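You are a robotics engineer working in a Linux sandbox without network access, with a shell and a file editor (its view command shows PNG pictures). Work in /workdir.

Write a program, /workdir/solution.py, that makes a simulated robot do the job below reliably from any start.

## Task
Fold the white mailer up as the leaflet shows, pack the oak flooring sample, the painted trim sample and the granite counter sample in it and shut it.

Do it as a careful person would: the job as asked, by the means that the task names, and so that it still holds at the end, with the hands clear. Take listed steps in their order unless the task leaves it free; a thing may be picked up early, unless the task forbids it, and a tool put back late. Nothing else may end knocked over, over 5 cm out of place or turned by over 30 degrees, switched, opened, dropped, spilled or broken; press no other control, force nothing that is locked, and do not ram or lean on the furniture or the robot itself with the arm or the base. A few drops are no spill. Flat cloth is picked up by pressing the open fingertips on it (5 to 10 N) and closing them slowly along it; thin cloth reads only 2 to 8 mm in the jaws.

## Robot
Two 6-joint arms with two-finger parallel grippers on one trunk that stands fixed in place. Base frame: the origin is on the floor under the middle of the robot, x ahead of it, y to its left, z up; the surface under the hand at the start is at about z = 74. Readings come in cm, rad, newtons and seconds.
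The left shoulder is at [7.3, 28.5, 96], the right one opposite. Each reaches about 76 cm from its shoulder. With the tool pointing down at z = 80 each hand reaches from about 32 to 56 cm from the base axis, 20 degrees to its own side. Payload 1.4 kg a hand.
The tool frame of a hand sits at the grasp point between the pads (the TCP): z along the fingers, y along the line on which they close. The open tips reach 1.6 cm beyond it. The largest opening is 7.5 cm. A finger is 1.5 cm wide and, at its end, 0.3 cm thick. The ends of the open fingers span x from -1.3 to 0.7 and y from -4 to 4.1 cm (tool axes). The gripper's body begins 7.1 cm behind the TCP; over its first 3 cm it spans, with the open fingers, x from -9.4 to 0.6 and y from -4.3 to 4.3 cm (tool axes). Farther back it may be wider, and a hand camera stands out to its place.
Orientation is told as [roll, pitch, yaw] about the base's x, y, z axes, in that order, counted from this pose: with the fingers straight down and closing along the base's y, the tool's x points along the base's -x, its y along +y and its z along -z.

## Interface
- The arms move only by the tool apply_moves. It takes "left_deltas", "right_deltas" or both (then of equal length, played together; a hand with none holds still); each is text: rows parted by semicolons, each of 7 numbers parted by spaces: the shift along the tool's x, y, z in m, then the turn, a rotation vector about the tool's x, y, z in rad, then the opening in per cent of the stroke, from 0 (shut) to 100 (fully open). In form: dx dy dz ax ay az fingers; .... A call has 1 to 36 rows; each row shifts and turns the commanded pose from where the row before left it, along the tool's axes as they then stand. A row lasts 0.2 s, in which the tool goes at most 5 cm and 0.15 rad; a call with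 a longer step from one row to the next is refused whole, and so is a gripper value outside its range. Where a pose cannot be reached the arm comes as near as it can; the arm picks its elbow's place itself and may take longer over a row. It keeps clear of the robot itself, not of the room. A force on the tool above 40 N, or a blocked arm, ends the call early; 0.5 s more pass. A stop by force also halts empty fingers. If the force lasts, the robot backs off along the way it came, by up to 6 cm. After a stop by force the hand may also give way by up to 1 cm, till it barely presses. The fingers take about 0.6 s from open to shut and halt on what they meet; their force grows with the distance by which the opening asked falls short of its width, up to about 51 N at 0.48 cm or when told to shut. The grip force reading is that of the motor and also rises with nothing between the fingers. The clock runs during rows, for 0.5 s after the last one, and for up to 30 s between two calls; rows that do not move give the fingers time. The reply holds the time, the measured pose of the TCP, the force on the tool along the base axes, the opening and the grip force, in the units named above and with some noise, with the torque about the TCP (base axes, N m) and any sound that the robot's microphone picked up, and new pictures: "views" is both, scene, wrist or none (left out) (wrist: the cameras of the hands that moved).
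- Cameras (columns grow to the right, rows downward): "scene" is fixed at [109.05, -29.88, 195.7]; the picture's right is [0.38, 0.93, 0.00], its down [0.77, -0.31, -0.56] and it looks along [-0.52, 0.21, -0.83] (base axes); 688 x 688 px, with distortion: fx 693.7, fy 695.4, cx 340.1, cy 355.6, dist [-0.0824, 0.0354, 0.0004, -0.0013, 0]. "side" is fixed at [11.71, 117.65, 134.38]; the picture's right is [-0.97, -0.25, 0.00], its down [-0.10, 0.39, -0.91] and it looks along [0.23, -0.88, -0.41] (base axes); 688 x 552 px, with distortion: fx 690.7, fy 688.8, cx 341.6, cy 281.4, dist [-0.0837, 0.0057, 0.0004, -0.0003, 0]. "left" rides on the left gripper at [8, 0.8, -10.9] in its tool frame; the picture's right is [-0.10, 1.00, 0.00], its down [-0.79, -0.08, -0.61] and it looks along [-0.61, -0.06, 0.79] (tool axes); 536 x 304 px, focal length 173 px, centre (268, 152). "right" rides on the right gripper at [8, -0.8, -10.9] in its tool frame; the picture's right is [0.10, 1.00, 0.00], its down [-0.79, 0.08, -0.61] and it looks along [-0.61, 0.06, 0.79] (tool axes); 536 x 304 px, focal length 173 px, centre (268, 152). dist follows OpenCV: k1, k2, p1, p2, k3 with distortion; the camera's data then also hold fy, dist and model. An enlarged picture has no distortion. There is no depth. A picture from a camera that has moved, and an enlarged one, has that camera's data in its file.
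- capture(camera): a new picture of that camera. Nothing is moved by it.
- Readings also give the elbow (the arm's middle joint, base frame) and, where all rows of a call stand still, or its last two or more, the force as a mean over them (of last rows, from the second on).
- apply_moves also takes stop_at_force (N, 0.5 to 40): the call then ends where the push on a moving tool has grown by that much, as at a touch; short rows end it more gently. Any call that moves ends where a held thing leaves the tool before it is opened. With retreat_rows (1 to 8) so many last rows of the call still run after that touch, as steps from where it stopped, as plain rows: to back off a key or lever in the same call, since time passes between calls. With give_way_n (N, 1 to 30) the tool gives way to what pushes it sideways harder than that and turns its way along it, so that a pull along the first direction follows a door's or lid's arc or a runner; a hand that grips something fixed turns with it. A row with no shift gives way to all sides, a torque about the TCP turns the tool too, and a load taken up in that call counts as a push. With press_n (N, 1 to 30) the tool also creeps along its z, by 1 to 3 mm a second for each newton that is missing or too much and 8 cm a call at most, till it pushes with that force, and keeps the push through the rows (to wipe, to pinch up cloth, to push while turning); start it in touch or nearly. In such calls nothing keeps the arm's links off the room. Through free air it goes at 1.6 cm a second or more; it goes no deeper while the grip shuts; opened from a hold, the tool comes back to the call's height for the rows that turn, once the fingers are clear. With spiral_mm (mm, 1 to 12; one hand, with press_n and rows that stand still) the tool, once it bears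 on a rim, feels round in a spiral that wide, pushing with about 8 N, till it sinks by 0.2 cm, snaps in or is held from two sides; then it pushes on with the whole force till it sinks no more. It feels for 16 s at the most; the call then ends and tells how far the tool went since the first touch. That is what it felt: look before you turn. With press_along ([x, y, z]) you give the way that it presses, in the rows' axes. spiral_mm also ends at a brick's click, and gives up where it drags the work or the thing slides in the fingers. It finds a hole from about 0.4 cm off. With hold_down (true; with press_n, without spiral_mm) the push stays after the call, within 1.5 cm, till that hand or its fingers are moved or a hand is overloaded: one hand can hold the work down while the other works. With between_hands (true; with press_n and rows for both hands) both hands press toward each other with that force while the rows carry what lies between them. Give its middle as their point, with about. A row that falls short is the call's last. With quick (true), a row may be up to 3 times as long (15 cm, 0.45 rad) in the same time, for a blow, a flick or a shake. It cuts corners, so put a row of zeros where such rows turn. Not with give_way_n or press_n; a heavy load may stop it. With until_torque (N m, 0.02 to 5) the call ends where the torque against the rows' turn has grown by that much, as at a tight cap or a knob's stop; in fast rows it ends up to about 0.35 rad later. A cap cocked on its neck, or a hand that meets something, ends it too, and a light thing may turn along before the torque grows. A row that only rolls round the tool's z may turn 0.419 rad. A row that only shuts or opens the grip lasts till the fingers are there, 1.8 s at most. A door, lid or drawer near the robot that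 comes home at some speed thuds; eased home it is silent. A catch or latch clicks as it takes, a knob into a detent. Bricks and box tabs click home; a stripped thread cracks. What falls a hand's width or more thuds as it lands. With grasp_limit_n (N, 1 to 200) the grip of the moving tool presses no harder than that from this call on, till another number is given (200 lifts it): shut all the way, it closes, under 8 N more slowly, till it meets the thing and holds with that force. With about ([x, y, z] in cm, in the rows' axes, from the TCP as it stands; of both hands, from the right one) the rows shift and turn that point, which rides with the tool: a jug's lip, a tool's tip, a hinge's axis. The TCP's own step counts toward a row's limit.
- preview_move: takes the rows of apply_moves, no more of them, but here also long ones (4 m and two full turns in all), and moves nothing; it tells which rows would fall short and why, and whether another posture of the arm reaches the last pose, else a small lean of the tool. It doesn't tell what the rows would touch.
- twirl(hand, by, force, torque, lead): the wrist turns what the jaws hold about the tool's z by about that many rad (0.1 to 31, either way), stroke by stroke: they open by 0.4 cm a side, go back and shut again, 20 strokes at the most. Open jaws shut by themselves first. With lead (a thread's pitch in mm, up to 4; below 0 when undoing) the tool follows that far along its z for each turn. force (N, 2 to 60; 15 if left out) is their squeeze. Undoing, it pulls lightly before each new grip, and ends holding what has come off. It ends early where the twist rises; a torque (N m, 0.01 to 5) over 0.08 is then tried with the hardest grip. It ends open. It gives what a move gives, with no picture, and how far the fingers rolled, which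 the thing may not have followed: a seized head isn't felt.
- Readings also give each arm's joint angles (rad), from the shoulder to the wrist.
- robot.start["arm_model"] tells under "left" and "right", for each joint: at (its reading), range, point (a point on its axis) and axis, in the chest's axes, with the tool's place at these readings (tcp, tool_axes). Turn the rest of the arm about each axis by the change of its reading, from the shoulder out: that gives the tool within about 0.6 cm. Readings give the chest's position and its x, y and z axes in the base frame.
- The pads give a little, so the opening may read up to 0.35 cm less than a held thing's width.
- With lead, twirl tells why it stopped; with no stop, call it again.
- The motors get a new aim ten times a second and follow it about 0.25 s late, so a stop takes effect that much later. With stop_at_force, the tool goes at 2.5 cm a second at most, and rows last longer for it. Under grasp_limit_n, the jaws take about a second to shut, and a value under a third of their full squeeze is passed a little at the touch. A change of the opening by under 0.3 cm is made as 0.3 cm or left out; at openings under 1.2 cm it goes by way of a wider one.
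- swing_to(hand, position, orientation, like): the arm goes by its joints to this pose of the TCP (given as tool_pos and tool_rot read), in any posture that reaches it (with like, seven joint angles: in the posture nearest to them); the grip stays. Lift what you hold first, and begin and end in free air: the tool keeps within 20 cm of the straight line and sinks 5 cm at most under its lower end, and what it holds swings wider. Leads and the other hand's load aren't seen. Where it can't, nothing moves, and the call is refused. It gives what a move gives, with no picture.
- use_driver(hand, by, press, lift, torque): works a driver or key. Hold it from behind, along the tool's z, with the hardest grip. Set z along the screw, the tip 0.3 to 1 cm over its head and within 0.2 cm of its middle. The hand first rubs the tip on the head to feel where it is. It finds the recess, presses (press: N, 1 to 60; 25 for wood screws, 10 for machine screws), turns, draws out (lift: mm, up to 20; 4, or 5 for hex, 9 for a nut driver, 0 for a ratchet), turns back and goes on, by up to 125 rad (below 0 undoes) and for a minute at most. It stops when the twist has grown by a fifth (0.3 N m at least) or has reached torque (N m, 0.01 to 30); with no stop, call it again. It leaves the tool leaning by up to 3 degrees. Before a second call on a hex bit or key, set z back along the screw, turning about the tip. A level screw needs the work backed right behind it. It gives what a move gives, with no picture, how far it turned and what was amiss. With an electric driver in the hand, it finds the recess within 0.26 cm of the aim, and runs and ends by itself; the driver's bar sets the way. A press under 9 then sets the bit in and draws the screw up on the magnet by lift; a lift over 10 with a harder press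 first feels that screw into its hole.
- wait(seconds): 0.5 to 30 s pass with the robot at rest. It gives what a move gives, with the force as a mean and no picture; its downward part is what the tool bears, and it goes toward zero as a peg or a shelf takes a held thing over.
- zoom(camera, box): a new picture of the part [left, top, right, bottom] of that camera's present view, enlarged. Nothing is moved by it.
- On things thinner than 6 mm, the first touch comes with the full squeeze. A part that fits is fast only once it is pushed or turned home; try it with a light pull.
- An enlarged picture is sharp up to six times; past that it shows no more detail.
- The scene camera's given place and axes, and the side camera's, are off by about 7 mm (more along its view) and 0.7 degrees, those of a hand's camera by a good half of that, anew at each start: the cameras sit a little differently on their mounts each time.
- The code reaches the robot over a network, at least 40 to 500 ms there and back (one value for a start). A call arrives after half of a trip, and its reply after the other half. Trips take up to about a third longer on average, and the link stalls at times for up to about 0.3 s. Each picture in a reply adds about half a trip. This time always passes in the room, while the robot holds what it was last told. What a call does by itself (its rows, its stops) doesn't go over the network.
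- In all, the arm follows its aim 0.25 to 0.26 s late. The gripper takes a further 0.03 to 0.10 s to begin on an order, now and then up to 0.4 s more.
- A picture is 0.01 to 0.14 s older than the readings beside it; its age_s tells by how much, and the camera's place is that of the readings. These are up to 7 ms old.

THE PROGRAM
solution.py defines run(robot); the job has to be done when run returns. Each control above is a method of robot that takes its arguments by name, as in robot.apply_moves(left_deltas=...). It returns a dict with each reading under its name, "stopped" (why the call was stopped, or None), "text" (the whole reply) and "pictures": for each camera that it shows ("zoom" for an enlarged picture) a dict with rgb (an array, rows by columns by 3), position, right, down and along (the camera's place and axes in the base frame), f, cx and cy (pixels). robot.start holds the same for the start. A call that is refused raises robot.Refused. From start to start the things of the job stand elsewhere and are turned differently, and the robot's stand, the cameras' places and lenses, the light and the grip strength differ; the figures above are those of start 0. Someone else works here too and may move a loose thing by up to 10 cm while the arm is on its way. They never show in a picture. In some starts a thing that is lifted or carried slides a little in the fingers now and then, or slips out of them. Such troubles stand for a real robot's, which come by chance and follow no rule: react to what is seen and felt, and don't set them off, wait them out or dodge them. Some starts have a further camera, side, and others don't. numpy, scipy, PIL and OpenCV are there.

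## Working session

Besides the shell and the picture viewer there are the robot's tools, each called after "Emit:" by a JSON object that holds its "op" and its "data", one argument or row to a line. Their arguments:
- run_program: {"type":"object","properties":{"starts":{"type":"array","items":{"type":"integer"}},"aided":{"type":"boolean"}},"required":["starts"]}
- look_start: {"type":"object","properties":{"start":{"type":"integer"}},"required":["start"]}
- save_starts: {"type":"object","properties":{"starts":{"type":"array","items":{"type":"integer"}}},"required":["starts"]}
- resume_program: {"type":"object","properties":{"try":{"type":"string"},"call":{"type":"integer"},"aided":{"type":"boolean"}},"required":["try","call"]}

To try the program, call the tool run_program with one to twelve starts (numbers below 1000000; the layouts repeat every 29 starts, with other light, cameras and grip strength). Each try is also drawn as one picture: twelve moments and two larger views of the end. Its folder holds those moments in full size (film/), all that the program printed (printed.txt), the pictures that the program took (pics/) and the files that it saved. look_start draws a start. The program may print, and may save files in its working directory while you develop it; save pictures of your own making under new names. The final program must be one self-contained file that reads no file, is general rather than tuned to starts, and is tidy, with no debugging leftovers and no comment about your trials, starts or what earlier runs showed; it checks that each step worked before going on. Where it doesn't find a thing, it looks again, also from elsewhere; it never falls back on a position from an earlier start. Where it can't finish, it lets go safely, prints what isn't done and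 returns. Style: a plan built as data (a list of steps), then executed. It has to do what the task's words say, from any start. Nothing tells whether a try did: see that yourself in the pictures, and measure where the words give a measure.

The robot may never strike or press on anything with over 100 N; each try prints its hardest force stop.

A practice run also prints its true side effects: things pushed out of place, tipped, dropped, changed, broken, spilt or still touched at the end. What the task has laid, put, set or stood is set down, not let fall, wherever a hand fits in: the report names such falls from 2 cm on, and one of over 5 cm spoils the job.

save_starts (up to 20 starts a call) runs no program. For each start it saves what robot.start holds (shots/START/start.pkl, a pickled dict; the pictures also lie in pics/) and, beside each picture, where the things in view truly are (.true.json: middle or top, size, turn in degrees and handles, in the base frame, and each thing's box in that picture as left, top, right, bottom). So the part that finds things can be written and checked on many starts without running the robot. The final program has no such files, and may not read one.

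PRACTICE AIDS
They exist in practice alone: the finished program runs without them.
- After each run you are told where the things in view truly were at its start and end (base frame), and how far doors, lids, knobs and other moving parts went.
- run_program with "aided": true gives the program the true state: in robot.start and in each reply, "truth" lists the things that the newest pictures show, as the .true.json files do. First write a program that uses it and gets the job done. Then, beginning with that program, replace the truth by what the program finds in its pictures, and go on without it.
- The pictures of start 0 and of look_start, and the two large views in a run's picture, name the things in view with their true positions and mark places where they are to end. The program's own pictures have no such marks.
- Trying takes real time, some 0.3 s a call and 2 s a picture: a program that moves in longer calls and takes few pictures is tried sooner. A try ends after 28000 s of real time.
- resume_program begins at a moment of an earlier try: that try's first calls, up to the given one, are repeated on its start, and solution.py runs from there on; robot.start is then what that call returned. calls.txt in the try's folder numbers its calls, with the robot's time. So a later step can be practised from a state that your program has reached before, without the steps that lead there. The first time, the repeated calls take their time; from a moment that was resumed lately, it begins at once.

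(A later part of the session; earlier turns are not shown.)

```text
truly, at the end (base frame, cm): white mailer middle [35.9, 0.1, 74.1], turned -99.0 degrees; oak flooring sample middle [37.1, 0.4, 75.1], turned 81.0 degrees; white mailer inside top [36.3, 0.0, 74.3], turned -99.0 degrees; painted trim sample middle [37.0, -0.6, 76.7], turned 79.0 degrees; granite counter sample middle [37.1, -0.7, 78.3], turned 82.0 degrees; white mailer right wall top middle [34.5, -8.9, 81.3], turned to 89.9 degrees (shut 90.0, open 0.0); white mailer left wall top middle [37.3, 9.0, 81.3], turned to 89.6 degrees (shut 90.0, open 0.0); white mailer left front ear middle [34.3, 9.4, 77.6], turned to 89.5 degrees (shut 90.0, open 0.0); white mailer right outer wall middle [34.4, -9.2, 77.7], turned to 89.6 degrees (shut 90.0, open 0.0); white mailer right front ear middle [31.5, -8.4, 77.6], turned to 89.5 degrees (shut 90.0, open 0.0); white mailer right inner wall middle [34.6, -8.5, 77.8], turned to 89.6 degrees (shut 90.0, open 0.0); white mailer right back ear middle [37.4, -9.3, 77.5], turned to 89.5 degrees (shut 90.0, open 0.0); white mailer right lid wing middle [34.8, -8.0, 78.4], turned to 91.9 degrees (shut 90.0, open 0.0); white mailer left outer wall middle [37.4, 9.3, 77.7], turned to 89.6 degrees (shut 90.0, open 0.0); white mailer left inner wall middle [37.2, 8.6, 77.8], turned to 89.9 degrees (shut 90.0, open 0.0); white mailer left lid wing middle [37.4, 8.2, 78.4], turned to 89.2 degrees (shut 90.0, open 0.0)
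truly, parts that move: white mailer left front ear turns from 90 (shut) to 0 (open) degrees: -0 at the start, -72.7 to 90 on the way, 89.5 at the end; white mailer left wall top turns from 90 (shut) to 0 (open) degrees: 0 at the start, 0 to 90.9 on the way, 89.6 at the end; white mailer left inner wall turns from 90 (shut) to 0 (open) degrees: 0 at the start, 0 to 122.5 on the way, 89.9 at the end; white mailer left outer wall turns from 90 (shut) to 0 (open) degrees: -0 at the start, -0 to 90.4 on the way, 89.6 at the end; white mailer front wall turns from 90 (shut) to 0 (open) degrees: 0 at the start, 0 to 159.6 on the way, 89.3 at the end; white mailer right front ear turns from 90 (shut) to 0 (open) degrees: -0 at the start, -72.7 to 90 on the way, 89.5 at the end; white mailer left back ear turns from 90 (shut) to 0 (open) degrees: 0 at the start, 0 to 90.6 on the way, 89.5 at the end; white mailer right wall top turns from 90 (shut) to 0 (open) degrees: 0 at the start, 0 to 98.9 on the way, 89.9 at the end
The mailer is folded, packed and shut.

start 214: the program ran to its end; ended at 487 s after 366 calls; force stops 0; side effects: none; picture: runs/070_start214/film.png
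truly, at the start (base frame, cm): white mailer middle [42.4, -3.4, 74.1], turned -101.0 degrees; oak flooring sample middle [57.6, 37.0, 74.8], turned -24.0 degrees; white mailer inside top [42.8, -3.5, 74.3], turned -101.0 degrees; painted trim sample middle [72.6, -24.2, 74.8], turned 117.0 degrees; granite counter sample middle [46.4, -35.6, 74.8], turned -72.0 degrees; white mailer right inner wall middle [38.4, -23.7, 74.1], turned to 0.0 degrees (shut 90.0, open 0.0); white mailer right wall top middle [39.1, -19.9, 74.1], turned to 0.0 degrees (shut 90.0, open 0.0); white mailer right outer wall middle [39.9, -16.1, 74.1], turned to -0.0 degrees (shut 90.0, open 0.0); white mailer right front ear middle [31.5, -12.9, 74.1], turned to -0.0 degrees (shut 90.0, open 0.0); white mailer right back ear middle [48.8, -16.3, 74.1], turned to 0.0 degrees (shut 90.0, open 0.0); white mailer left front ear middle [36.0, 9.4, 74.1], turned to -0.0 degrees (shut 90.0, open 0.0); white mailer front wall middle [33.6, -1.7, 74.1], turned to -0.0 degrees (shut 90.0, open 0.0); white mailer back wall middle [51.2, -5.2, 74.1], turned to -0.0 degrees (shut 90.0, open 0.0); white mailer left outer wall middle [44.9, 9.2, 74.1], turned to -0.0 degrees (shut 90.0, open 0.0); white mailer right lid wing middle [57.6, -17.5, 74.1], turned to 0.0 degrees (shut 90.0, open 0.0); white mailer left wall top middle [45.6, 13.0, 74.1], turned to 0.0 degrees (shut 90.0, open 0.0)
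truly, at the end (base frame, cm): white mailer middle [39.2, 1.0, 74.1], turned -91.0 degrees; oak flooring sample middle [40.1, 0.3, 75.1], turned -90.0 degrees; white mailer inside top [39.6, 1.0, 74.3], turned -91.0 degrees; painted trim sample middle [39.6, 0.5, 76.7], turned -91.0 degrees; granite counter sample middle [39.8, 0.8, 78.3], turned 92.0 degrees; white mailer right wall top middle [39.0, -8.0, 81.3], turned to 90.3 degrees (shut 90.0, open 0.0); white mailer left wall top middle [39.5, 10.0, 81.2], turned to 90.6 degrees (shut 90.0, open 0.0); white mailer right front ear middle [36.0, -7.9, 77.6], turned to 89.5 degrees (shut 90.0, open 0.0); white mailer left front ear middle [36.4, 10.1, 77.6], turned to 89.5 degrees (shut 90.0, open 0.0); white mailer right outer wall middle [39.0, -8.3, 77.7], turned to 89.6 degrees (shut 90.0, open 0.0); white mailer left outer wall middle [39.5, 10.4, 77.7], turned to 89.6 degrees (shut 90.0, open 0.0); white mailer right inner wall middle [39.0, -7.6, 77.8], turned to 89.1 degrees (shut 90.0, open 0.0); white mailer right lid wing middle [39.2, -7.1, 78.4], turned to 92.3 degrees (shut 90.0, open 0.0); white mailer left inner wall middle [39.5, 9.6, 77.8], turned to 88.8 degrees (shut 90.0, open 0.0); white mailer right back ear middle [42.0, -8.1, 77.5], turned to 89.5 degrees (shut 90.0, open 0.0); white mailer left lid wing middle [39.6, 9.1, 78.4], turned to 92.1 degrees (shut 90.0, open 0.0)
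truly, parts that move: white mailer right inner wall turns from 90 (shut) to 0 (open) degrees: 0 at the start, 0 to 110.1 on the way, 89.1 at the end; white mailer right wall top turns from 90 (shut) to 0 (open) degrees: 0 at the start, 0 to 99.2 on the way, 90.3 at the end; white mailer right outer wall turns from 90 (shut) to 0 (open) degrees: -0 at the start, -1 to 90.3 on the way, 89.6 at the end; white mailer right front ear turns from 90 (shut) to 0 (open) degrees: -0 at the start, -71.2 to 90 on the way, 89.5 at the end; white mailer right back ear turns from 90 (shut) to 0 (open) degrees: 0 at the start, 0 to 91 on the way, 89.5 at the end; white mailer left front ear turns from 90 (shut) to 0 (open) degrees: -0 at the start, -71.2 to 90 on the way, 89.5 at the end; white mailer front wall turns from 90 (shut) to 0 (open) degrees: -0 at the start, -0 to 159.2 on the way, 89.3 at the end; white mailer back wall turns from 90 (shut) to 0 (open) degrees: -0 at the start, -0.1 to 91.1 on the way, 91 at the end
The mailer is folded, packed and shut.

start 215: the program ran to its end; ended at 504 s after 376 calls; force stops 0; side effects: none; picture: runs/070_start215/film.png
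truly, at the start (base frame, cm): white mailer middle [43.0, -4.9, 74.1], turned -72.0 degrees; oak flooring sample middle [50.7, 34.4, 74.8], turned -176.0 degrees; white mailer inside top [43.4, -4.8, 74.3], turned -72.0 degrees; painted trim sample middle [67.7, -20.8, 74.8], turned 141.0 degrees; granite counter sample middle [55.3, -44.1, 74.8], turned -49.0 degrees; white mailer left front ear middle [31.2, 3.3, 74.1], turned to -0.0 degrees (shut 90.0, open 0.0); white mailer right front ear middle [38.1, -18.4, 74.1], turned to -0.0 degrees (shut 90.0, open 0.0); white mailer left outer wall middle [39.1, 7.4, 74.1], turned to -0.0 degrees (shut 90.0, open 0.0); white mailer left wall top middle [37.9, 11.1, 74.1], turned to 0.0 degrees (shut 90.0, open 0.0); white mailer left inner wall middle [36.8, 14.7, 74.1], turned to 0.0 degrees (shut 90.0, open 0.0); white mailer front wall middle [34.5, -7.6, 74.1], turned to 0.0 degrees (shut 90.0, open 0.0); white mailer right outer wall middle [47.0, -17.2, 74.1], turned to -0.0 degrees (shut 90.0, open 0.0); white mailer right wall top middle [48.1, -20.9, 74.1], turned to 0.0 degrees (shut 90.0, open 0.0); white mailer right inner wall middle [49.3, -24.5, 74.1], turned to 0.0 degrees (shut 90.0, open 0.0); white mailer left back ear middle [48.0, 8.6, 74.1], turned to 0.0 degrees (shut 90.0, open 0.0); white mailer right back ear middle [54.9, -13.1, 74.1], turned to 0.0 degrees (shut 90.0, open 0.0)
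truly, at the end (base frame, cm): white mailer middle [38.3, -0.5, 74.1], turned -90.0 degrees; oak flooring sample middle [38.9, -0.4, 75.1], turned 89.0 degrees; white mailer inside top [38.7, -0.5, 74.3], turned -90.0 degrees; painted trim sample middle [38.6, -0.5, 76.7], turned -89.0 degrees; granite counter sample middle [38.8, -0.9, 78.3], turned 91.0 degrees; white mailer left wall top middle [38.3, 8.6, 81.3], turned to 89.2 degrees (shut 90.0, open 0.0); white mailer right wall top middle [38.3, -9.5, 81.3], turned to 90.1 degrees (shut 90.0, open 0.0); white mailer left front ear middle [35.2, 8.5, 77.6], turned to 89.5 degrees (shut 90.0, open 0.0); white mailer right front ear middle [35.3, -9.5, 77.6], turned to 89.5 degrees (shut 90.0, open 0.0); white mailer left outer wall middle [38.3, 8.9, 77.7], turned to 89.6 degrees (shut 90.0, open 0.0); white mailer right outer wall middle [38.3, -9.8, 77.7], turned to 89.6 degrees (shut 90.0, open 0.0); white mailer left inner wall middle [38.3, 8.2, 77.8], turned to 90.2 degrees (shut 90.0, open 0.0); white mailer left lid wing middle [38.5, 7.6, 78.4], turned to 92.5 degrees (shut 90.0, open 0.0); white mailer right inner wall middle [38.3, -9.1, 77.8], turned to 89.4 degrees (shut 90.0, open 0.0); white mailer right lid wing middle [38.5, -8.5, 78.4], turned to 93.9 degrees (shut 90.0, open 0.0); white mailer left back ear middle [41.2, 8.6, 77.5], turned to 89.5 degrees (shut 90.0, open 0.0)
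truly, parts that move: white mailer left front ear turns from 90 (shut) to 0 (open) degrees: -0 at the start, -72 to 90 on the way, 89.5 at the end; white mailer right front ear turns from 90 (shut) to 0 (open) degrees: -0 at the start, -72 to 90 on the way, 89.5 at the end; white mailer left outer wall turns from 90 (shut) to 0 (open) degrees: -0 at the start, -0 to 90.3 on the way, 89.6 at the end; white mailer left wall top turns from 90 (shut) to 0 (open) degrees: 0 at the start, 0 to 99.2 on the way, 89.2 at the end; white mailer left inner wall turns from 90 (shut) to 0 (open) degrees: 0 at the start, 0 to 110.2 on the way, 90.2 at the end; white mailer front wall turns from 90 (shut) to 0 (open) degrees: 0 at the start, 0 to 159.4 on the way, 89.3 at the end; white mailer right outer wall turns from 90 (shut) to 0 (open) degrees: -0 at the start, -1.2 to 90.3 on the way, 89.6 at the end; white mailer right wall top turns from 90 (shut) to 0 (open) degrees: 0 at the start, 0 to 99.2 on the way, 90.1 at the end
The mailer is folded, packed and shut.

start 216: the program ran to its end; ended at 633 s after 421 calls; force stops 0; side effects: none; picture: runs/070_start216/film.png
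truly, at the start (base frame, cm): white mailer middle [39.1, -1.0, 74.1], turned -127.0 degrees; oak flooring sample middle [34.0, 29.0, 74.8], turned 166.0 degrees; white mailer inside top [39.4, -1.3, 74.3], turned -127.0 degrees; painted trim sample middle [47.8, -38.5, 74.8], turned 176.0 degrees; granite counter sample middle [30.4, -37.1, 74.8], turned 25.0 degrees; white mailer front wall middle [32.0, 4.4, 74.1], turned to 0.0 degrees (shut 90.0, open 0.0); white mailer left front ear middle [39.0, 13.4, 74.1], turned to -0.0 degrees (shut 90.0, open 0.0); white mailer right inner wall middle [26.6, -17.4, 74.1], turned to 0.0 degrees (shut 90.0, open 0.0); white mailer right front ear middle [25.2, -4.7, 74.1], turned to -0.0 degrees (shut 90.0, open 0.0); white mailer right wall top middle [28.9, -14.3, 74.1], turned to 0.0 degrees (shut 90.0, open 0.0); white mailer left outer wall middle [46.9, 9.2, 74.1], turned to -0.0 degrees (shut 90.0, open 0.0); white mailer right back ear middle [39.2, -15.4, 74.1], turned to 0.0 degrees (shut 90.0, open 0.0); white mailer right outer wall middle [31.2, -11.3, 74.1], turned to -0.0 degrees (shut 90.0, open 0.0); white mailer left wall top middle [49.3, 12.3, 74.1], turned to 0.0 degrees (shut 90.0, open 0.0); white mailer right lid wing middle [46.6, -20.4, 74.1], turned to 0.0 degrees (shut 90.0, open 0.0); white mailer back wall middle [46.2, -6.5, 74.1], turned to -0.0 degrees (shut 90.0, open 0.0)
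truly, at the end (base frame, cm): white mailer middle [33.7, 1.5, 74.1], turned -93.0 degrees; oak flooring sample middle [34.8, 2.1, 75.1], turned 87.0 degrees; white mailer inside top [34.1, 1.4, 74.3], turned -93.0 degrees; painted trim sample middle [34.1, 1.8, 76.7], turned -92.0 degrees; granite counter sample middle [33.9, 1.7, 78.3], turned 91.0 degrees; white mailer left wall top middle [34.1, 10.5, 81.3], turned to 86.1 degrees (shut 90.0, open 0.0); white mailer right wall top middle [33.3, -7.5, 81.3], turned to 86.4 degrees (shut 90.0, open 0.0); white mailer left front ear middle [31.1, 10.6, 77.6], turned to 89.5 degrees (shut 90.0, open 0.0); white mailer left outer wall middle [34.1, 10.8, 77.7], turned to 89.6 degrees (shut 90.0, open 0.0); white mailer right outer wall middle [33.3, -7.9, 77.7], turned to 89.6 degrees (shut 90.0, open 0.0); white mailer right front ear middle [30.3, -7.4, 77.6], turned to 89.5 degrees (shut 90.0, open 0.0); white mailer left inner wall middle [34.1, 10.1, 77.8], turned to 93.3 degrees (shut 90.0, open 0.0); white mailer right inner wall middle [33.3, -7.2, 77.8], turned to 93.0 degrees (shut 90.0, open 0.0); white mailer left lid wing middle [34.3, 9.7, 78.4], turned to 89.2 degrees (shut 90.0, open 0.0); white mailer right back ear middle [36.2, -7.7, 77.5], turned to 89.5 degrees (shut 90.0, open 0.0); white mailer right lid wing middle [33.5, -6.6, 78.4], turned to 93.7 degrees (shut 90.0, open 0.0)
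truly, parts that move: white mailer front wall turns from 90 (shut) to 0 (open) degrees: 0 at the start, 0 to 147.5 on the way, 89.3 at the end; white mailer left front ear turns from 90 (shut) to 0 (open) degrees: -0 at the start, -28.8 to 90 on the way, 89.5 at the end; white mailer right inner wall turns from 90 (shut) to 0 (open) degrees: 0 at the start, 0 to 125.3 on the way, 93 at the end; white mailer right front ear turns from 90 (shut) to 0 (open) degrees: -0 at the start, -28.8 to 90 on the way, 89.5 at the end; white mailer right wall top turns from 90 (shut) to 0 (open) degrees: 0 at the start, 0 to 87.7 on the way, 86.4 at the end; white mailer left outer wall turns from 90 (shut) to 0 (open) degrees: -0 at the start, -0 to 90.4 on the way, 89.6 at the end; white mailer right back ear turns from 90 (shut) to 0 (open) degrees: 0 at the start, 0 to 92.3 on the way, 89.5 at the end; white mailer right outer wall turns from 90 (shut) to 0 (open) degrees: -0 at the start, -4.4 to 90.4 on the way, 89.6 at the end
The mailer is folded, packed and shut.

start 217: the program ran to its end; ended at 485 s after 378 calls; force stops 0; side effects: none; picture: runs/070_start217/film.png
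truly, at the start (base frame, cm): white mailer middle [41.3, 10.7, 74.1], turned -101.0 degrees; oak flooring sample middle [39.4, 47.0, 74.8], turned 150.0 degrees; white mailer inside top [41.7, 10.6, 74.3], turned -101.0 degrees; painted trim sample middle [64.0, -12.5, 74.8], turned -4.0 degrees; granite counter sample middle [44.6, -21.1, 74.8], turned 40.0 degrees; white mailer right inner wall middle [37.4, -9.6, 74.1], turned to 0.0 degrees (shut 90.0, open 0.0); white mailer right wall top middle [38.1, -5.8, 74.1], turned to 0.0 degrees (shut 90.0, open 0.0); white mailer right outer wall middle [38.8, -2.0, 74.1], turned to -0.0 degrees (shut 90.0, open 0.0); white mailer right front ear middle [30.5, 1.2, 74.1], turned to -0.0 degrees (shut 90.0, open 0.0); white mailer left front ear middle [34.8, 23.5, 74.1], turned to -0.0 degrees (shut 90.0, open 0.0); white mailer right back ear middle [47.8, -2.2, 74.1], turned to 0.0 degrees (shut 90.0, open 0.0); white mailer front wall middle [32.5, 12.4, 74.1], turned to -0.0 degrees (shut 90.0, open 0.0); white mailer left outer wall middle [43.7, 23.3, 74.1], turned to -0.0 degrees (shut 90.0, open 0.0); white mailer left wall top middle [44.4, 27.2, 74.1], turned to 0.0 degrees (shut 90.0, open 0.0); white mailer left inner wall middle [45.2, 30.9, 74.1], turned to 0.0 degrees (shut 90.0, open 0.0); white mailer right lid wing middle [56.6, -3.3, 74.1], turned to 0.0 degrees (shut 90.0, open 0.0)
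truly, at the end (base frame, cm): white mailer middle [38.6, 1.3, 74.1], turned -93.0 degrees; oak flooring sample middle [39.4, 1.7, 75.1], turned 87.0 degrees; white mailer inside top [39.0, 1.3, 74.3], turned -93.0 degrees; painted trim sample middle [38.9, 1.0, 76.7], turned 86.0 degrees; granite counter sample middle [39.2, 1.3, 78.3], turned 88.0 degrees; white mailer left wall top middle [39.1, 10.4, 81.3], turned to 89.8 degrees (shut 90.0, open 0.0); white mailer right wall top middle [38.1, -7.7, 81.3], turned to 89.5 degrees (shut 90.0, open 0.0); white mailer left front ear middle [36.1, 10.5, 77.6], turned to 89.5 degrees (shut 90.0, open 0.0); white mailer right front ear middle [35.1, -7.5, 77.6], turned to 89.5 degrees (shut 90.0, open 0.0); white mailer right outer wall middle [38.1, -8.0, 77.7], turned to 89.6 degrees (shut 90.0, open 0.0); white mailer left outer wall middle [39.2, 10.7, 77.7], turned to 89.6 degrees (shut 90.0, open 0.0); white mailer left inner wall middle [39.1, 10.0, 77.8], turned to 89.7 degrees (shut 90.0, open 0.0); white mailer right inner wall middle [38.1, -7.3, 77.8], turned to 90.0 degrees (shut 90.0, open 0.0); white mailer right lid wing middle [38.4, -6.7, 78.4], turned to 93.3 degrees (shut 90.0, open 0.0); white mailer left lid wing middle [39.3, 9.3, 78.4], turned to 95.5 degrees (shut 90.0, open 0.0); white mailer right back ear middle [41.1, -7.8, 77.5], turned to 89.5 degrees (shut 90.0, open 0.0)
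truly, parts that move: white mailer right inner wall turns from 90 (shut) to 0 (open) degrees: 0 at the start, 0 to 108.5 on the way, 90 at the end; white mailer right wall top turns from 90 (shut) to 0 (open) degrees: 0 at the start, 0 to 99.2 on the way, 89.5 at the end; white mailer right outer wall turns from 90 (shut) to 0 (open) degrees: -0 at the start, -0.3 to 90.3 on the way, 89.6 at the end; white mailer right front ear turns from 90 (shut) to 0 (open) degrees: -0 at the start, -74.3 to 90 on the way, 89.5 at the end; white mailer left front ear turns from 90 (shut) to 0 (open) degrees: -0 at the start, -74.3 to 90 on the way, 89.5 at the end; white mailer right back ear turns from 90 (shut) to 0 (open) degrees: 0 at the start, 0 to 92.1 on the way, 89.5 at the end; white mailer front wall turns from 90 (shut) to 0 (open) degrees: -0 at the start, -0 to 160.1 on the way, 89.3 at the end; white mailer left outer wall turns from 90 (shut) to 0 (open) degrees: -0 at the start, -0 to 90.4 on the way, 89.6 at the end
The mailer is folded, packed and shut.

start 218: the program ran to its end; ended at 624 s after 392 calls; force stops 0; side effects: none; picture: runs/070_start218/film.png
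truly, at the start (base frame, cm): white mailer middle [27.5, -10.3, 74.2], turned -116.0 degrees; oak flooring sample middle [33.6, 34.5, 74.8], turned 88.0 degrees; white mailer inside top [27.9, -10.5, 74.3], turned -116.0 degrees; painted trim sample middle [46.0, -38.3, 74.8], turned -61.0 degrees; granite counter sample middle [26.5, -33.5, 74.8], turned 166.0 degrees; white mailer left front ear middle [24.6, 3.8, 74.2], turned to -0.0 degrees (shut 90.0, open 0.0); white mailer right back ear middle [30.4, -24.4, 74.1], turned to 0.0 degrees (shut 90.0, open 0.0); white mailer left outer wall middle [33.2, 1.3, 74.1], turned to -0.0 degrees (shut 90.0, open 0.0); white mailer left wall top middle [34.9, 4.8, 74.1], turned to 0.0 degrees (shut 90.0, open 0.0); white mailer left inner wall middle [36.6, 8.2, 74.1], turned to 0.0 degrees (shut 90.0, open 0.0); white mailer right lid wing middle [38.6, -27.8, 74.2], turned to 0.0 degrees (shut 90.0, open 0.0); white mailer right outer wall middle [21.8, -21.9, 74.2], turned to -0.0 degrees (shut 90.0, open 0.0); white mailer right wall top middle [20.1, -25.4, 74.1], turned to 0.0 degrees (shut 90.0, open 0.0); white mailer back wall middle [35.6, -14.2, 74.1], turned to 0.0 degrees (shut 90.0, open 0.0); white mailer right inner wall middle [18.5, -28.8, 74.1], turned to 0.0 degrees (shut 90.0, open 0.0); white mailer front wall middle [19.5, -6.4, 74.2], turned to 0.0 degrees (shut 90.0, open 0.0)
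truly, at the end (base frame, cm): white mailer middle [39.2, -2.6, 74.1], turned -95.0 degrees; oak flooring sample middle [39.8, -2.2, 75.1], turned -91.0 degrees; white mailer inside top [39.6, -2.6, 74.3], turned -95.0 degrees; painted trim sample middle [39.8, -1.9, 76.7], turned 86.0 degrees; granite counter sample middle [39.9, -2.2, 78.3], turned -93.0 degrees; white mailer right wall top middle [38.4, -11.6, 81.3], turned to 84.1 degrees (shut 90.0, open 0.0); white mailer left wall top middle [40.0, 6.4, 81.3], turned to 89.1 degrees (shut 90.0, open 0.0); white mailer left front ear middle [36.9, 6.6, 77.6], turned to 89.5 degrees (shut 90.0, open 0.0); white mailer right front ear middle [35.4, -11.3, 77.6], turned to 89.5 degrees (shut 90.0, open 0.0); white mailer right outer wall middle [38.3, -11.9, 77.7], turned to 89.6 degrees (shut 90.0, open 0.0); white mailer left outer wall middle [40.0, 6.7, 77.7], turned to 89.6 degrees (shut 90.0, open 0.0); white mailer right inner wall middle [38.4, -11.2, 77.8], turned to 95.3 degrees (shut 90.0, open 0.0); white mailer left inner wall middle [39.9, 6.0, 77.8], turned to 90.3 degrees (shut 90.0, open 0.0); white mailer right lid wing middle [38.7, -10.6, 78.4], turned to 93.4 degrees (shut 90.0, open 0.0); white mailer left lid wing middle [40.1, 5.4, 78.4], turned to 92.5 degrees (shut 90.0, open 0.0); white mailer right back ear middle [41.3, -11.8, 77.5], turned to 89.5 degrees (shut 90.0, open 0.0)
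truly, parts that move: white mailer left front ear turns from 90 (shut) to 0 (open) degrees: -0 at the start, -67.6 to 90 on the way, 89.5 at the end; white mailer right back ear turns from 90 (shut) to 0 (open) degrees: 0 at the start, 0 to 93.1 on the way, 89.5 at the end; white mailer left outer wall turns from 90 (shut) to 0 (open) degrees: -0 at the start, -0 to 90.3 on the way, 89.6 at the end; white mailer left wall top turns from 90 (shut) to 0 (open) degrees: 0 at the start, 0 to 93.2 on the way, 89.1 at the end; white mailer left inner wall turns from 90 (shut) to 0 (open) degrees: 0 at the start, 0 to 109.1 on the way, 90.3 at the end; white mailer right lid wing turns from 90 (shut) to 0 (open) degrees: 0 at the start, -1.3 to 172 on the way, 93.4 at the end; white mailer right outer wall turns from 90 (shut) to 0 (open) degrees: -0 at the start, -7.6 to 90.4 on the way, 89.6 at the end; white mailer right wall top turns from 90 (shut) to 0 (open) degrees: 0 at the start, 0 to 85.4 on the way, 84.1 at the end
The mailer is folded, packed and shut.

start 219: the program ran to its end; ended at 490 s after 354 calls; force stops 0; side effects: none; picture: runs/070_start219/film.png
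truly, at the start (base frame, cm): white mailer middle [44.5, 0.7, 74.1], turned -103.0 degrees; oak flooring sample middle [55.9, 37.4, 74.8], turned -149.0 degrees; white mailer inside top [44.9, 0.6, 74.3], turned -103.0 degrees; painted trim sample middle [55.5, -35.0, 74.8], turned 136.0 degrees; granite counter sample middle [68.4, -23.4, 74.8], turned 175.0 degrees; white mailer right inner wall middle [39.9, -19.3, 74.1], turned to 0.0 degrees (shut 90.0, open 0.0); white mailer right wall top middle [40.8, -15.6, 74.1], turned to 0.0 degrees (shut 90.0, open 0.0); white mailer right outer wall middle [41.6, -11.8, 74.1], turned to -0.0 degrees (shut 90.0, open 0.0); white mailer left front ear middle [38.5, 13.8, 74.1], turned to -0.0 degrees (shut 90.0, open 0.0); white mailer right front ear middle [33.4, -8.4, 74.1], turned to -0.0 degrees (shut 90.0, open 0.0); white mailer front wall middle [35.8, 2.7, 74.1], turned to 0.0 degrees (shut 90.0, open 0.0); white mailer right back ear middle [50.6, -12.3, 74.1], turned to 0.0 degrees (shut 90.0, open 0.0); white mailer left outer wall middle [47.4, 13.3, 74.1], turned to -0.0 degrees (shut 90.0, open 0.0); white mailer left wall top middle [48.3, 17.1, 74.1], turned to 0.0 degrees (shut 90.0, open 0.0); white mailer left inner wall middle [49.2, 20.8, 74.1], turned to 0.0 degrees (shut 90.0, open 0.0); white mailer back wall middle [53.3, -1.3, 74.1], turned to -0.0 degrees (shut 90.0, open 0.0)
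truly, at the end (base frame, cm): white mailer middle [39.2, 0.2, 74.1], turned -91.0 degrees; oak flooring sample middle [39.9, 0.2, 75.1], turned 85.0 degrees; white mailer inside top [39.6, 0.2, 74.3], turned -91.0 degrees; painted trim sample middle [39.5, 0.4, 76.7], turned -93.0 degrees; granite counter sample middle [39.9, 0.6, 78.3], turned -93.0 degrees; white mailer left wall top middle [39.5, 9.2, 81.3], turned to 90.1 degrees (shut 90.0, open 0.0); white mailer right wall top middle [39.0, -8.8, 81.3], turned to 90.1 degrees (shut 90.0, open 0.0); white mailer left front ear middle [36.4, 9.3, 77.6], turned to 89.5 degrees (shut 90.0, open 0.0); white mailer right front ear middle [36.0, -8.7, 77.6], turned to 89.5 degrees (shut 90.0, open 0.0); white mailer left outer wall middle [39.5, 9.6, 77.7], turned to 89.6 degrees (shut 90.0, open 0.0); white mailer right outer wall middle [39.0, -9.1, 77.7], turned to 89.6 degrees (shut 90.0, open 0.0); white mailer left inner wall middle [39.4, 8.9, 77.8], turned to 89.3 degrees (shut 90.0, open 0.0); white mailer right inner wall middle [39.0, -8.4, 77.8], turned to 89.4 degrees (shut 90.0, open 0.0); white mailer left lid wing middle [39.6, 8.4, 78.4], turned to 90.7 degrees (shut 90.0, open 0.0); white mailer right lid wing middle [39.2, -7.8, 78.4], turned to 94.3 degrees (shut 90.0, open 0.0); white mailer right back ear middle [41.9, -8.9, 77.5], turned to 89.5 degrees (shut 90.0, open 0.0)
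truly, parts that move: white mailer right inner wall turns from 90 (shut) to 0 (open) degrees: 0 at the start, 0 to 107.1 on the way, 89.4 at the end; white mailer right wall top turns from 90 (shut) to 0 (open) degrees: 0 at the start, 0 to 99.4 on the way, 90.1 at the end; white mailer right outer wall turns from 90 (shut) to 0 (open) degrees: -0 at the start, -1.4 to 90.3 on the way, 89.6 at the end; white mailer left front ear turns from 90 (shut) to 0 (open) degrees: -0 at the start, -72.2 to 90 on the way, 89.5 at the end; white mailer right front ear turns from 90 (shut) to 0 (open) degrees: -0 at the start, -72.2 to 90.2 on the way, 89.5 at the end; white mailer front wall turns from 90 (shut) to 0 (open) degrees: 0 at the start, 0 to 159.5 on the way, 89.3 at the end; white mailer right back ear turns from 90 (shut) to 0 (open) degrees: 0 at the start, 0 to 91.5 on the way, 89.5 at the end; white mailer left outer wall turns from 90 (shut) to 0 (open) degrees: -0 at the start, -0 to 90.3 on the way, 89.6 at the end
The mailer is folded, packed and shut.
```

View /workdir/runs/070_start208/film.png

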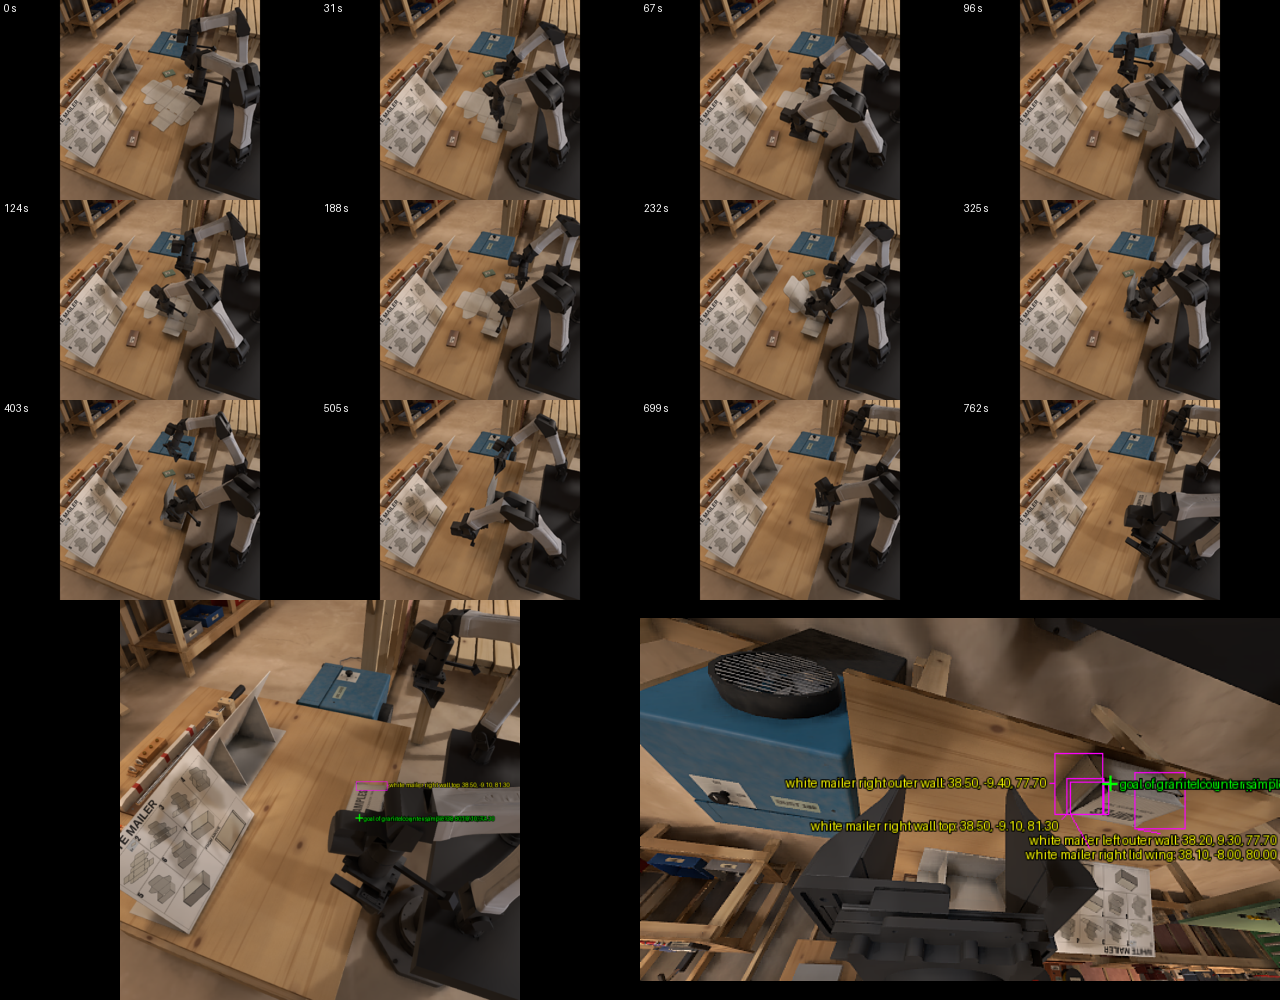

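```bash
cd /workdir/runs/070_start208; ls; ls film; ls pics | wc -l; tail -130 calls.txt | cut -c1-170
```

```text
calls.txt
film
film.png
pics
printed.txt
solution.py
00_0s.png
01_31s.png
02_67s.png
03_96s.png
04_124s.png
05_188s.png
06_232s.png
07_325s.png
08_403s.png
09_505s.png
10_699s.png
11_762s.png
512
339 550.7 s capture
340 551.2 s capture
341 551.7 s zoom
342 554.2 s apply_moves
343 554.5 s capture
344 555.0 s capture
345 555.4 s zoom
346 558.0 s apply_moves
347 559.2 s apply_moves
348 560.4 s apply_moves
349 561.8 s apply_moves
350 563.3 s apply_moves
351 565.8 s apply_moves
352 566.1 s preview_move
353 568.3 s apply_moves
354 568.7 s capture
355 569.2 s capture
356 569.6 s zoom
357 572.2 s apply_moves
358 572.5 s capture
359 573.0 s capture
360 573.5 s zoom
361 575.9 s apply_moves
362 577.3 s apply_moves
363 578.5 s apply_moves
364 579.9 s apply_moves
365 581.3 s apply_moves
366 583.8 s apply_moves
367 587.6 s wait
368 590.4 s apply_moves
369 590.7 s capture
370 591.2 s capture
371 591.8 s zoom
372 595.1 s apply_moves
373 595.4 s capture
374 595.9 s capture
375 596.3 s zoom
376 600.4 s apply_moves
377 600.8 s capture
378 601.3 s capture
379 601.7 s zoom
380 606.2 s apply_moves
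381 606.5 s capture
382 607.0 s capture
383 607.5 s zoom
384 610.5 s apply_moves
385 613.5 s apply_moves
386 613.9 s capture
387 614.4 s capture
388 614.8 s zoom
389 617.7 s apply_moves
390 620.4 s apply_moves
391 621.5 s apply_moves
392 621.9 s capture
393 622.4 s capture
394 622.8 s zoom
395 626.1 s apply_moves
396 627.2 s apply_moves
397 627.6 s capture
398 628.0 s capture
399 628.5 s zoom
400 631.1 s apply_moves
401 631.5 s capture
402 631.9 s capture
403 632.4 s zoom
404 635.4 s apply_moves
405 643.5 s apply_moves
406 649.3 s apply_moves
407 654.0 s apply_moves
408 654.4 s capture
409 654.9 s capture
410 655.4 s zoom
411 656.6 s preview_move
412 658.6 s apply_moves
413 659.0 s preview_move
414 661.0 s apply_moves
415 661.3 s capture
416 661.8 s capture
417 662.3 s zoom
418 666.2 s apply_moves
419 666.5 s capture
420 667.0 s capture
421 667.5 s zoom
422 669.8 s apply_moves
423 677.8 s apply_moves
424 683.7 s apply_moves
425 687.2 s apply_moves
426 687.6 s capture
427 688.0 s capture
428 688.5 s zoom
429 689.8 s preview_move
430 691.8 s apply_moves
431 692.2 s preview_move
432 694.2 s apply_moves
433 694.5 s capture
434 695.0 s capture
435 695.4 s zoom
436 699.4 s apply_moves
437 699.6 s capture
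438 700.1 s capture
439 700.6 s zoom
440 703.1 s apply_moves
441 711.3 s apply_moves
442 717.1 s apply_moves
443 720.5 s apply_moves
444 720.9 s capture
445 721.3 s capture
446 721.8 s zoom
447 723.1 s preview_move
448 725.1 s apply_moves
449 725.4 s preview_move
450 727.5 s apply_moves
451 728.0 s capture
452 728.5 s capture
453 728.9 s zoom
454 732.9 s apply_moves
455 733.2 s capture
456 733.7 s capture
457 734.2 s zoom
458 736.8 s apply_moves
459 744.8 s apply_moves
460 750.7 s apply_moves
461 754.1 s apply_moves
462 754.4 s capture
463 754.9 s capture
464 755.4 s zoom
465 756.8 s preview_move
466 758.9 s apply_moves
467 759.2 s preview_move
468 761.4 s apply_moves
```

```bash
cd /workdir/runs/070_start208; ls pics | tail -70 | grep png | tr '\n' ' '; cat /workdir/dev/mont.py | head -30
```

```text
444_right.png 445_zoom.png 447_left.png 448_right.png 449_zoom.png 454_left.png 455_right.png 456_zoom.png 462_left.png 463_right.png 464_zoom.png 466_left.png 467_right.png 468_zoom.png 473_left.png 474_right.png 475_zoom.png 480_left.png 481_right.png 482_zoom.png 485_left.png 486_right.png 487_zoom.png 492_left.png 493_right.png 494_zoom.png 499_left.png 500_right.png 501_zoom.png 503_left.png 504_right.png 505_zoom.png 511_left.png 512_right.png 513_zoom.png import sys,glob,cv2,numpy as np
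d=sorted(glob.glob('/workdir/runs/*'))[-1] if len(sys.argv)<2 or sys.argv[1]=='-' else '/workdir/runs/'+sys.argv[1]
pat=sys.argv[2] if len(sys.argv)>2 else 's[0-9]*.png'
nc=int(sys.argv[3]) if len(sys.argv)>3 else 4
W=int(sys.argv[4]) if len(sys.argv)>4 else 400
fs=sorted(sum((glob.glob(d+'/'+p) for p in pat.split(',')),[]))
ims=[]
for f in fs:
    im=cv2.imread(f); H=int(W*0.8); k=min(W/im.shape[1],H/im.shape[0]); im=cv2.resize(im,None,fx=k,fy=k,interpolation=cv2.INTER_AREA)
    im=(255*(im/255.)**0.8).astype('u1'); o=np.zeros((H,W,3),'u1'); o[:im.shape[0],:im.shape[1]]=im[:H,:W]
    cv2.putText(o,f.split('/')[-1][:-4],(3,16),0,0.55,(0,255,255),2); ims.append(o)
while len(ims)%nc: ims.append(ims[0]*0)
cv2.imwrite('/workdir/pics/m.png',np.vstack([np.hstack(ims[i:i+nc]) for i in range(0,len(ims),nc)])); print(d,len(fs))
```

```bash
cd /workdir/dev; python3 mont.py 070_start208 'pics/43[0-9]_*.png,pics/44[0-9]_*.png,pics/45[0-9]_*.png' 4 460; ls ../runs/070_start208/pics | grep png | awk -F_ '$1>=420' | tr '\n' ' '
```

```text
/workdir/runs/070_start208 15
420_zoom.png 422_left.png 423_right.png 424_zoom.png 426_left.png 427_right.png 428_zoom.png 431_left.png 432_right.png 433_zoom.png 437_left.png 438_right.png 439_zoom.png 443_left.png 444_right.png 445_zoom.png 447_left.png 448_right.png 449_zoom.png 454_left.png 455_right.png 456_zoom.png 462_left.png 463_right.png 464_zoom.png 466_left.png 467_right.png 468_zoom.png 473_left.png 474_right.png 475_zoom.png 480_left.png 481_right.png 482_zoom.png 485_left.png 486_right.png 487_zoom.png 492_left.png 493_right.png 494_zoom.png 499_left.png 500_right.png 501_zoom.png 503_left.png 504_right.png 505_zoom.png 511_left.png 512_right.png 513_zoom.png 
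```

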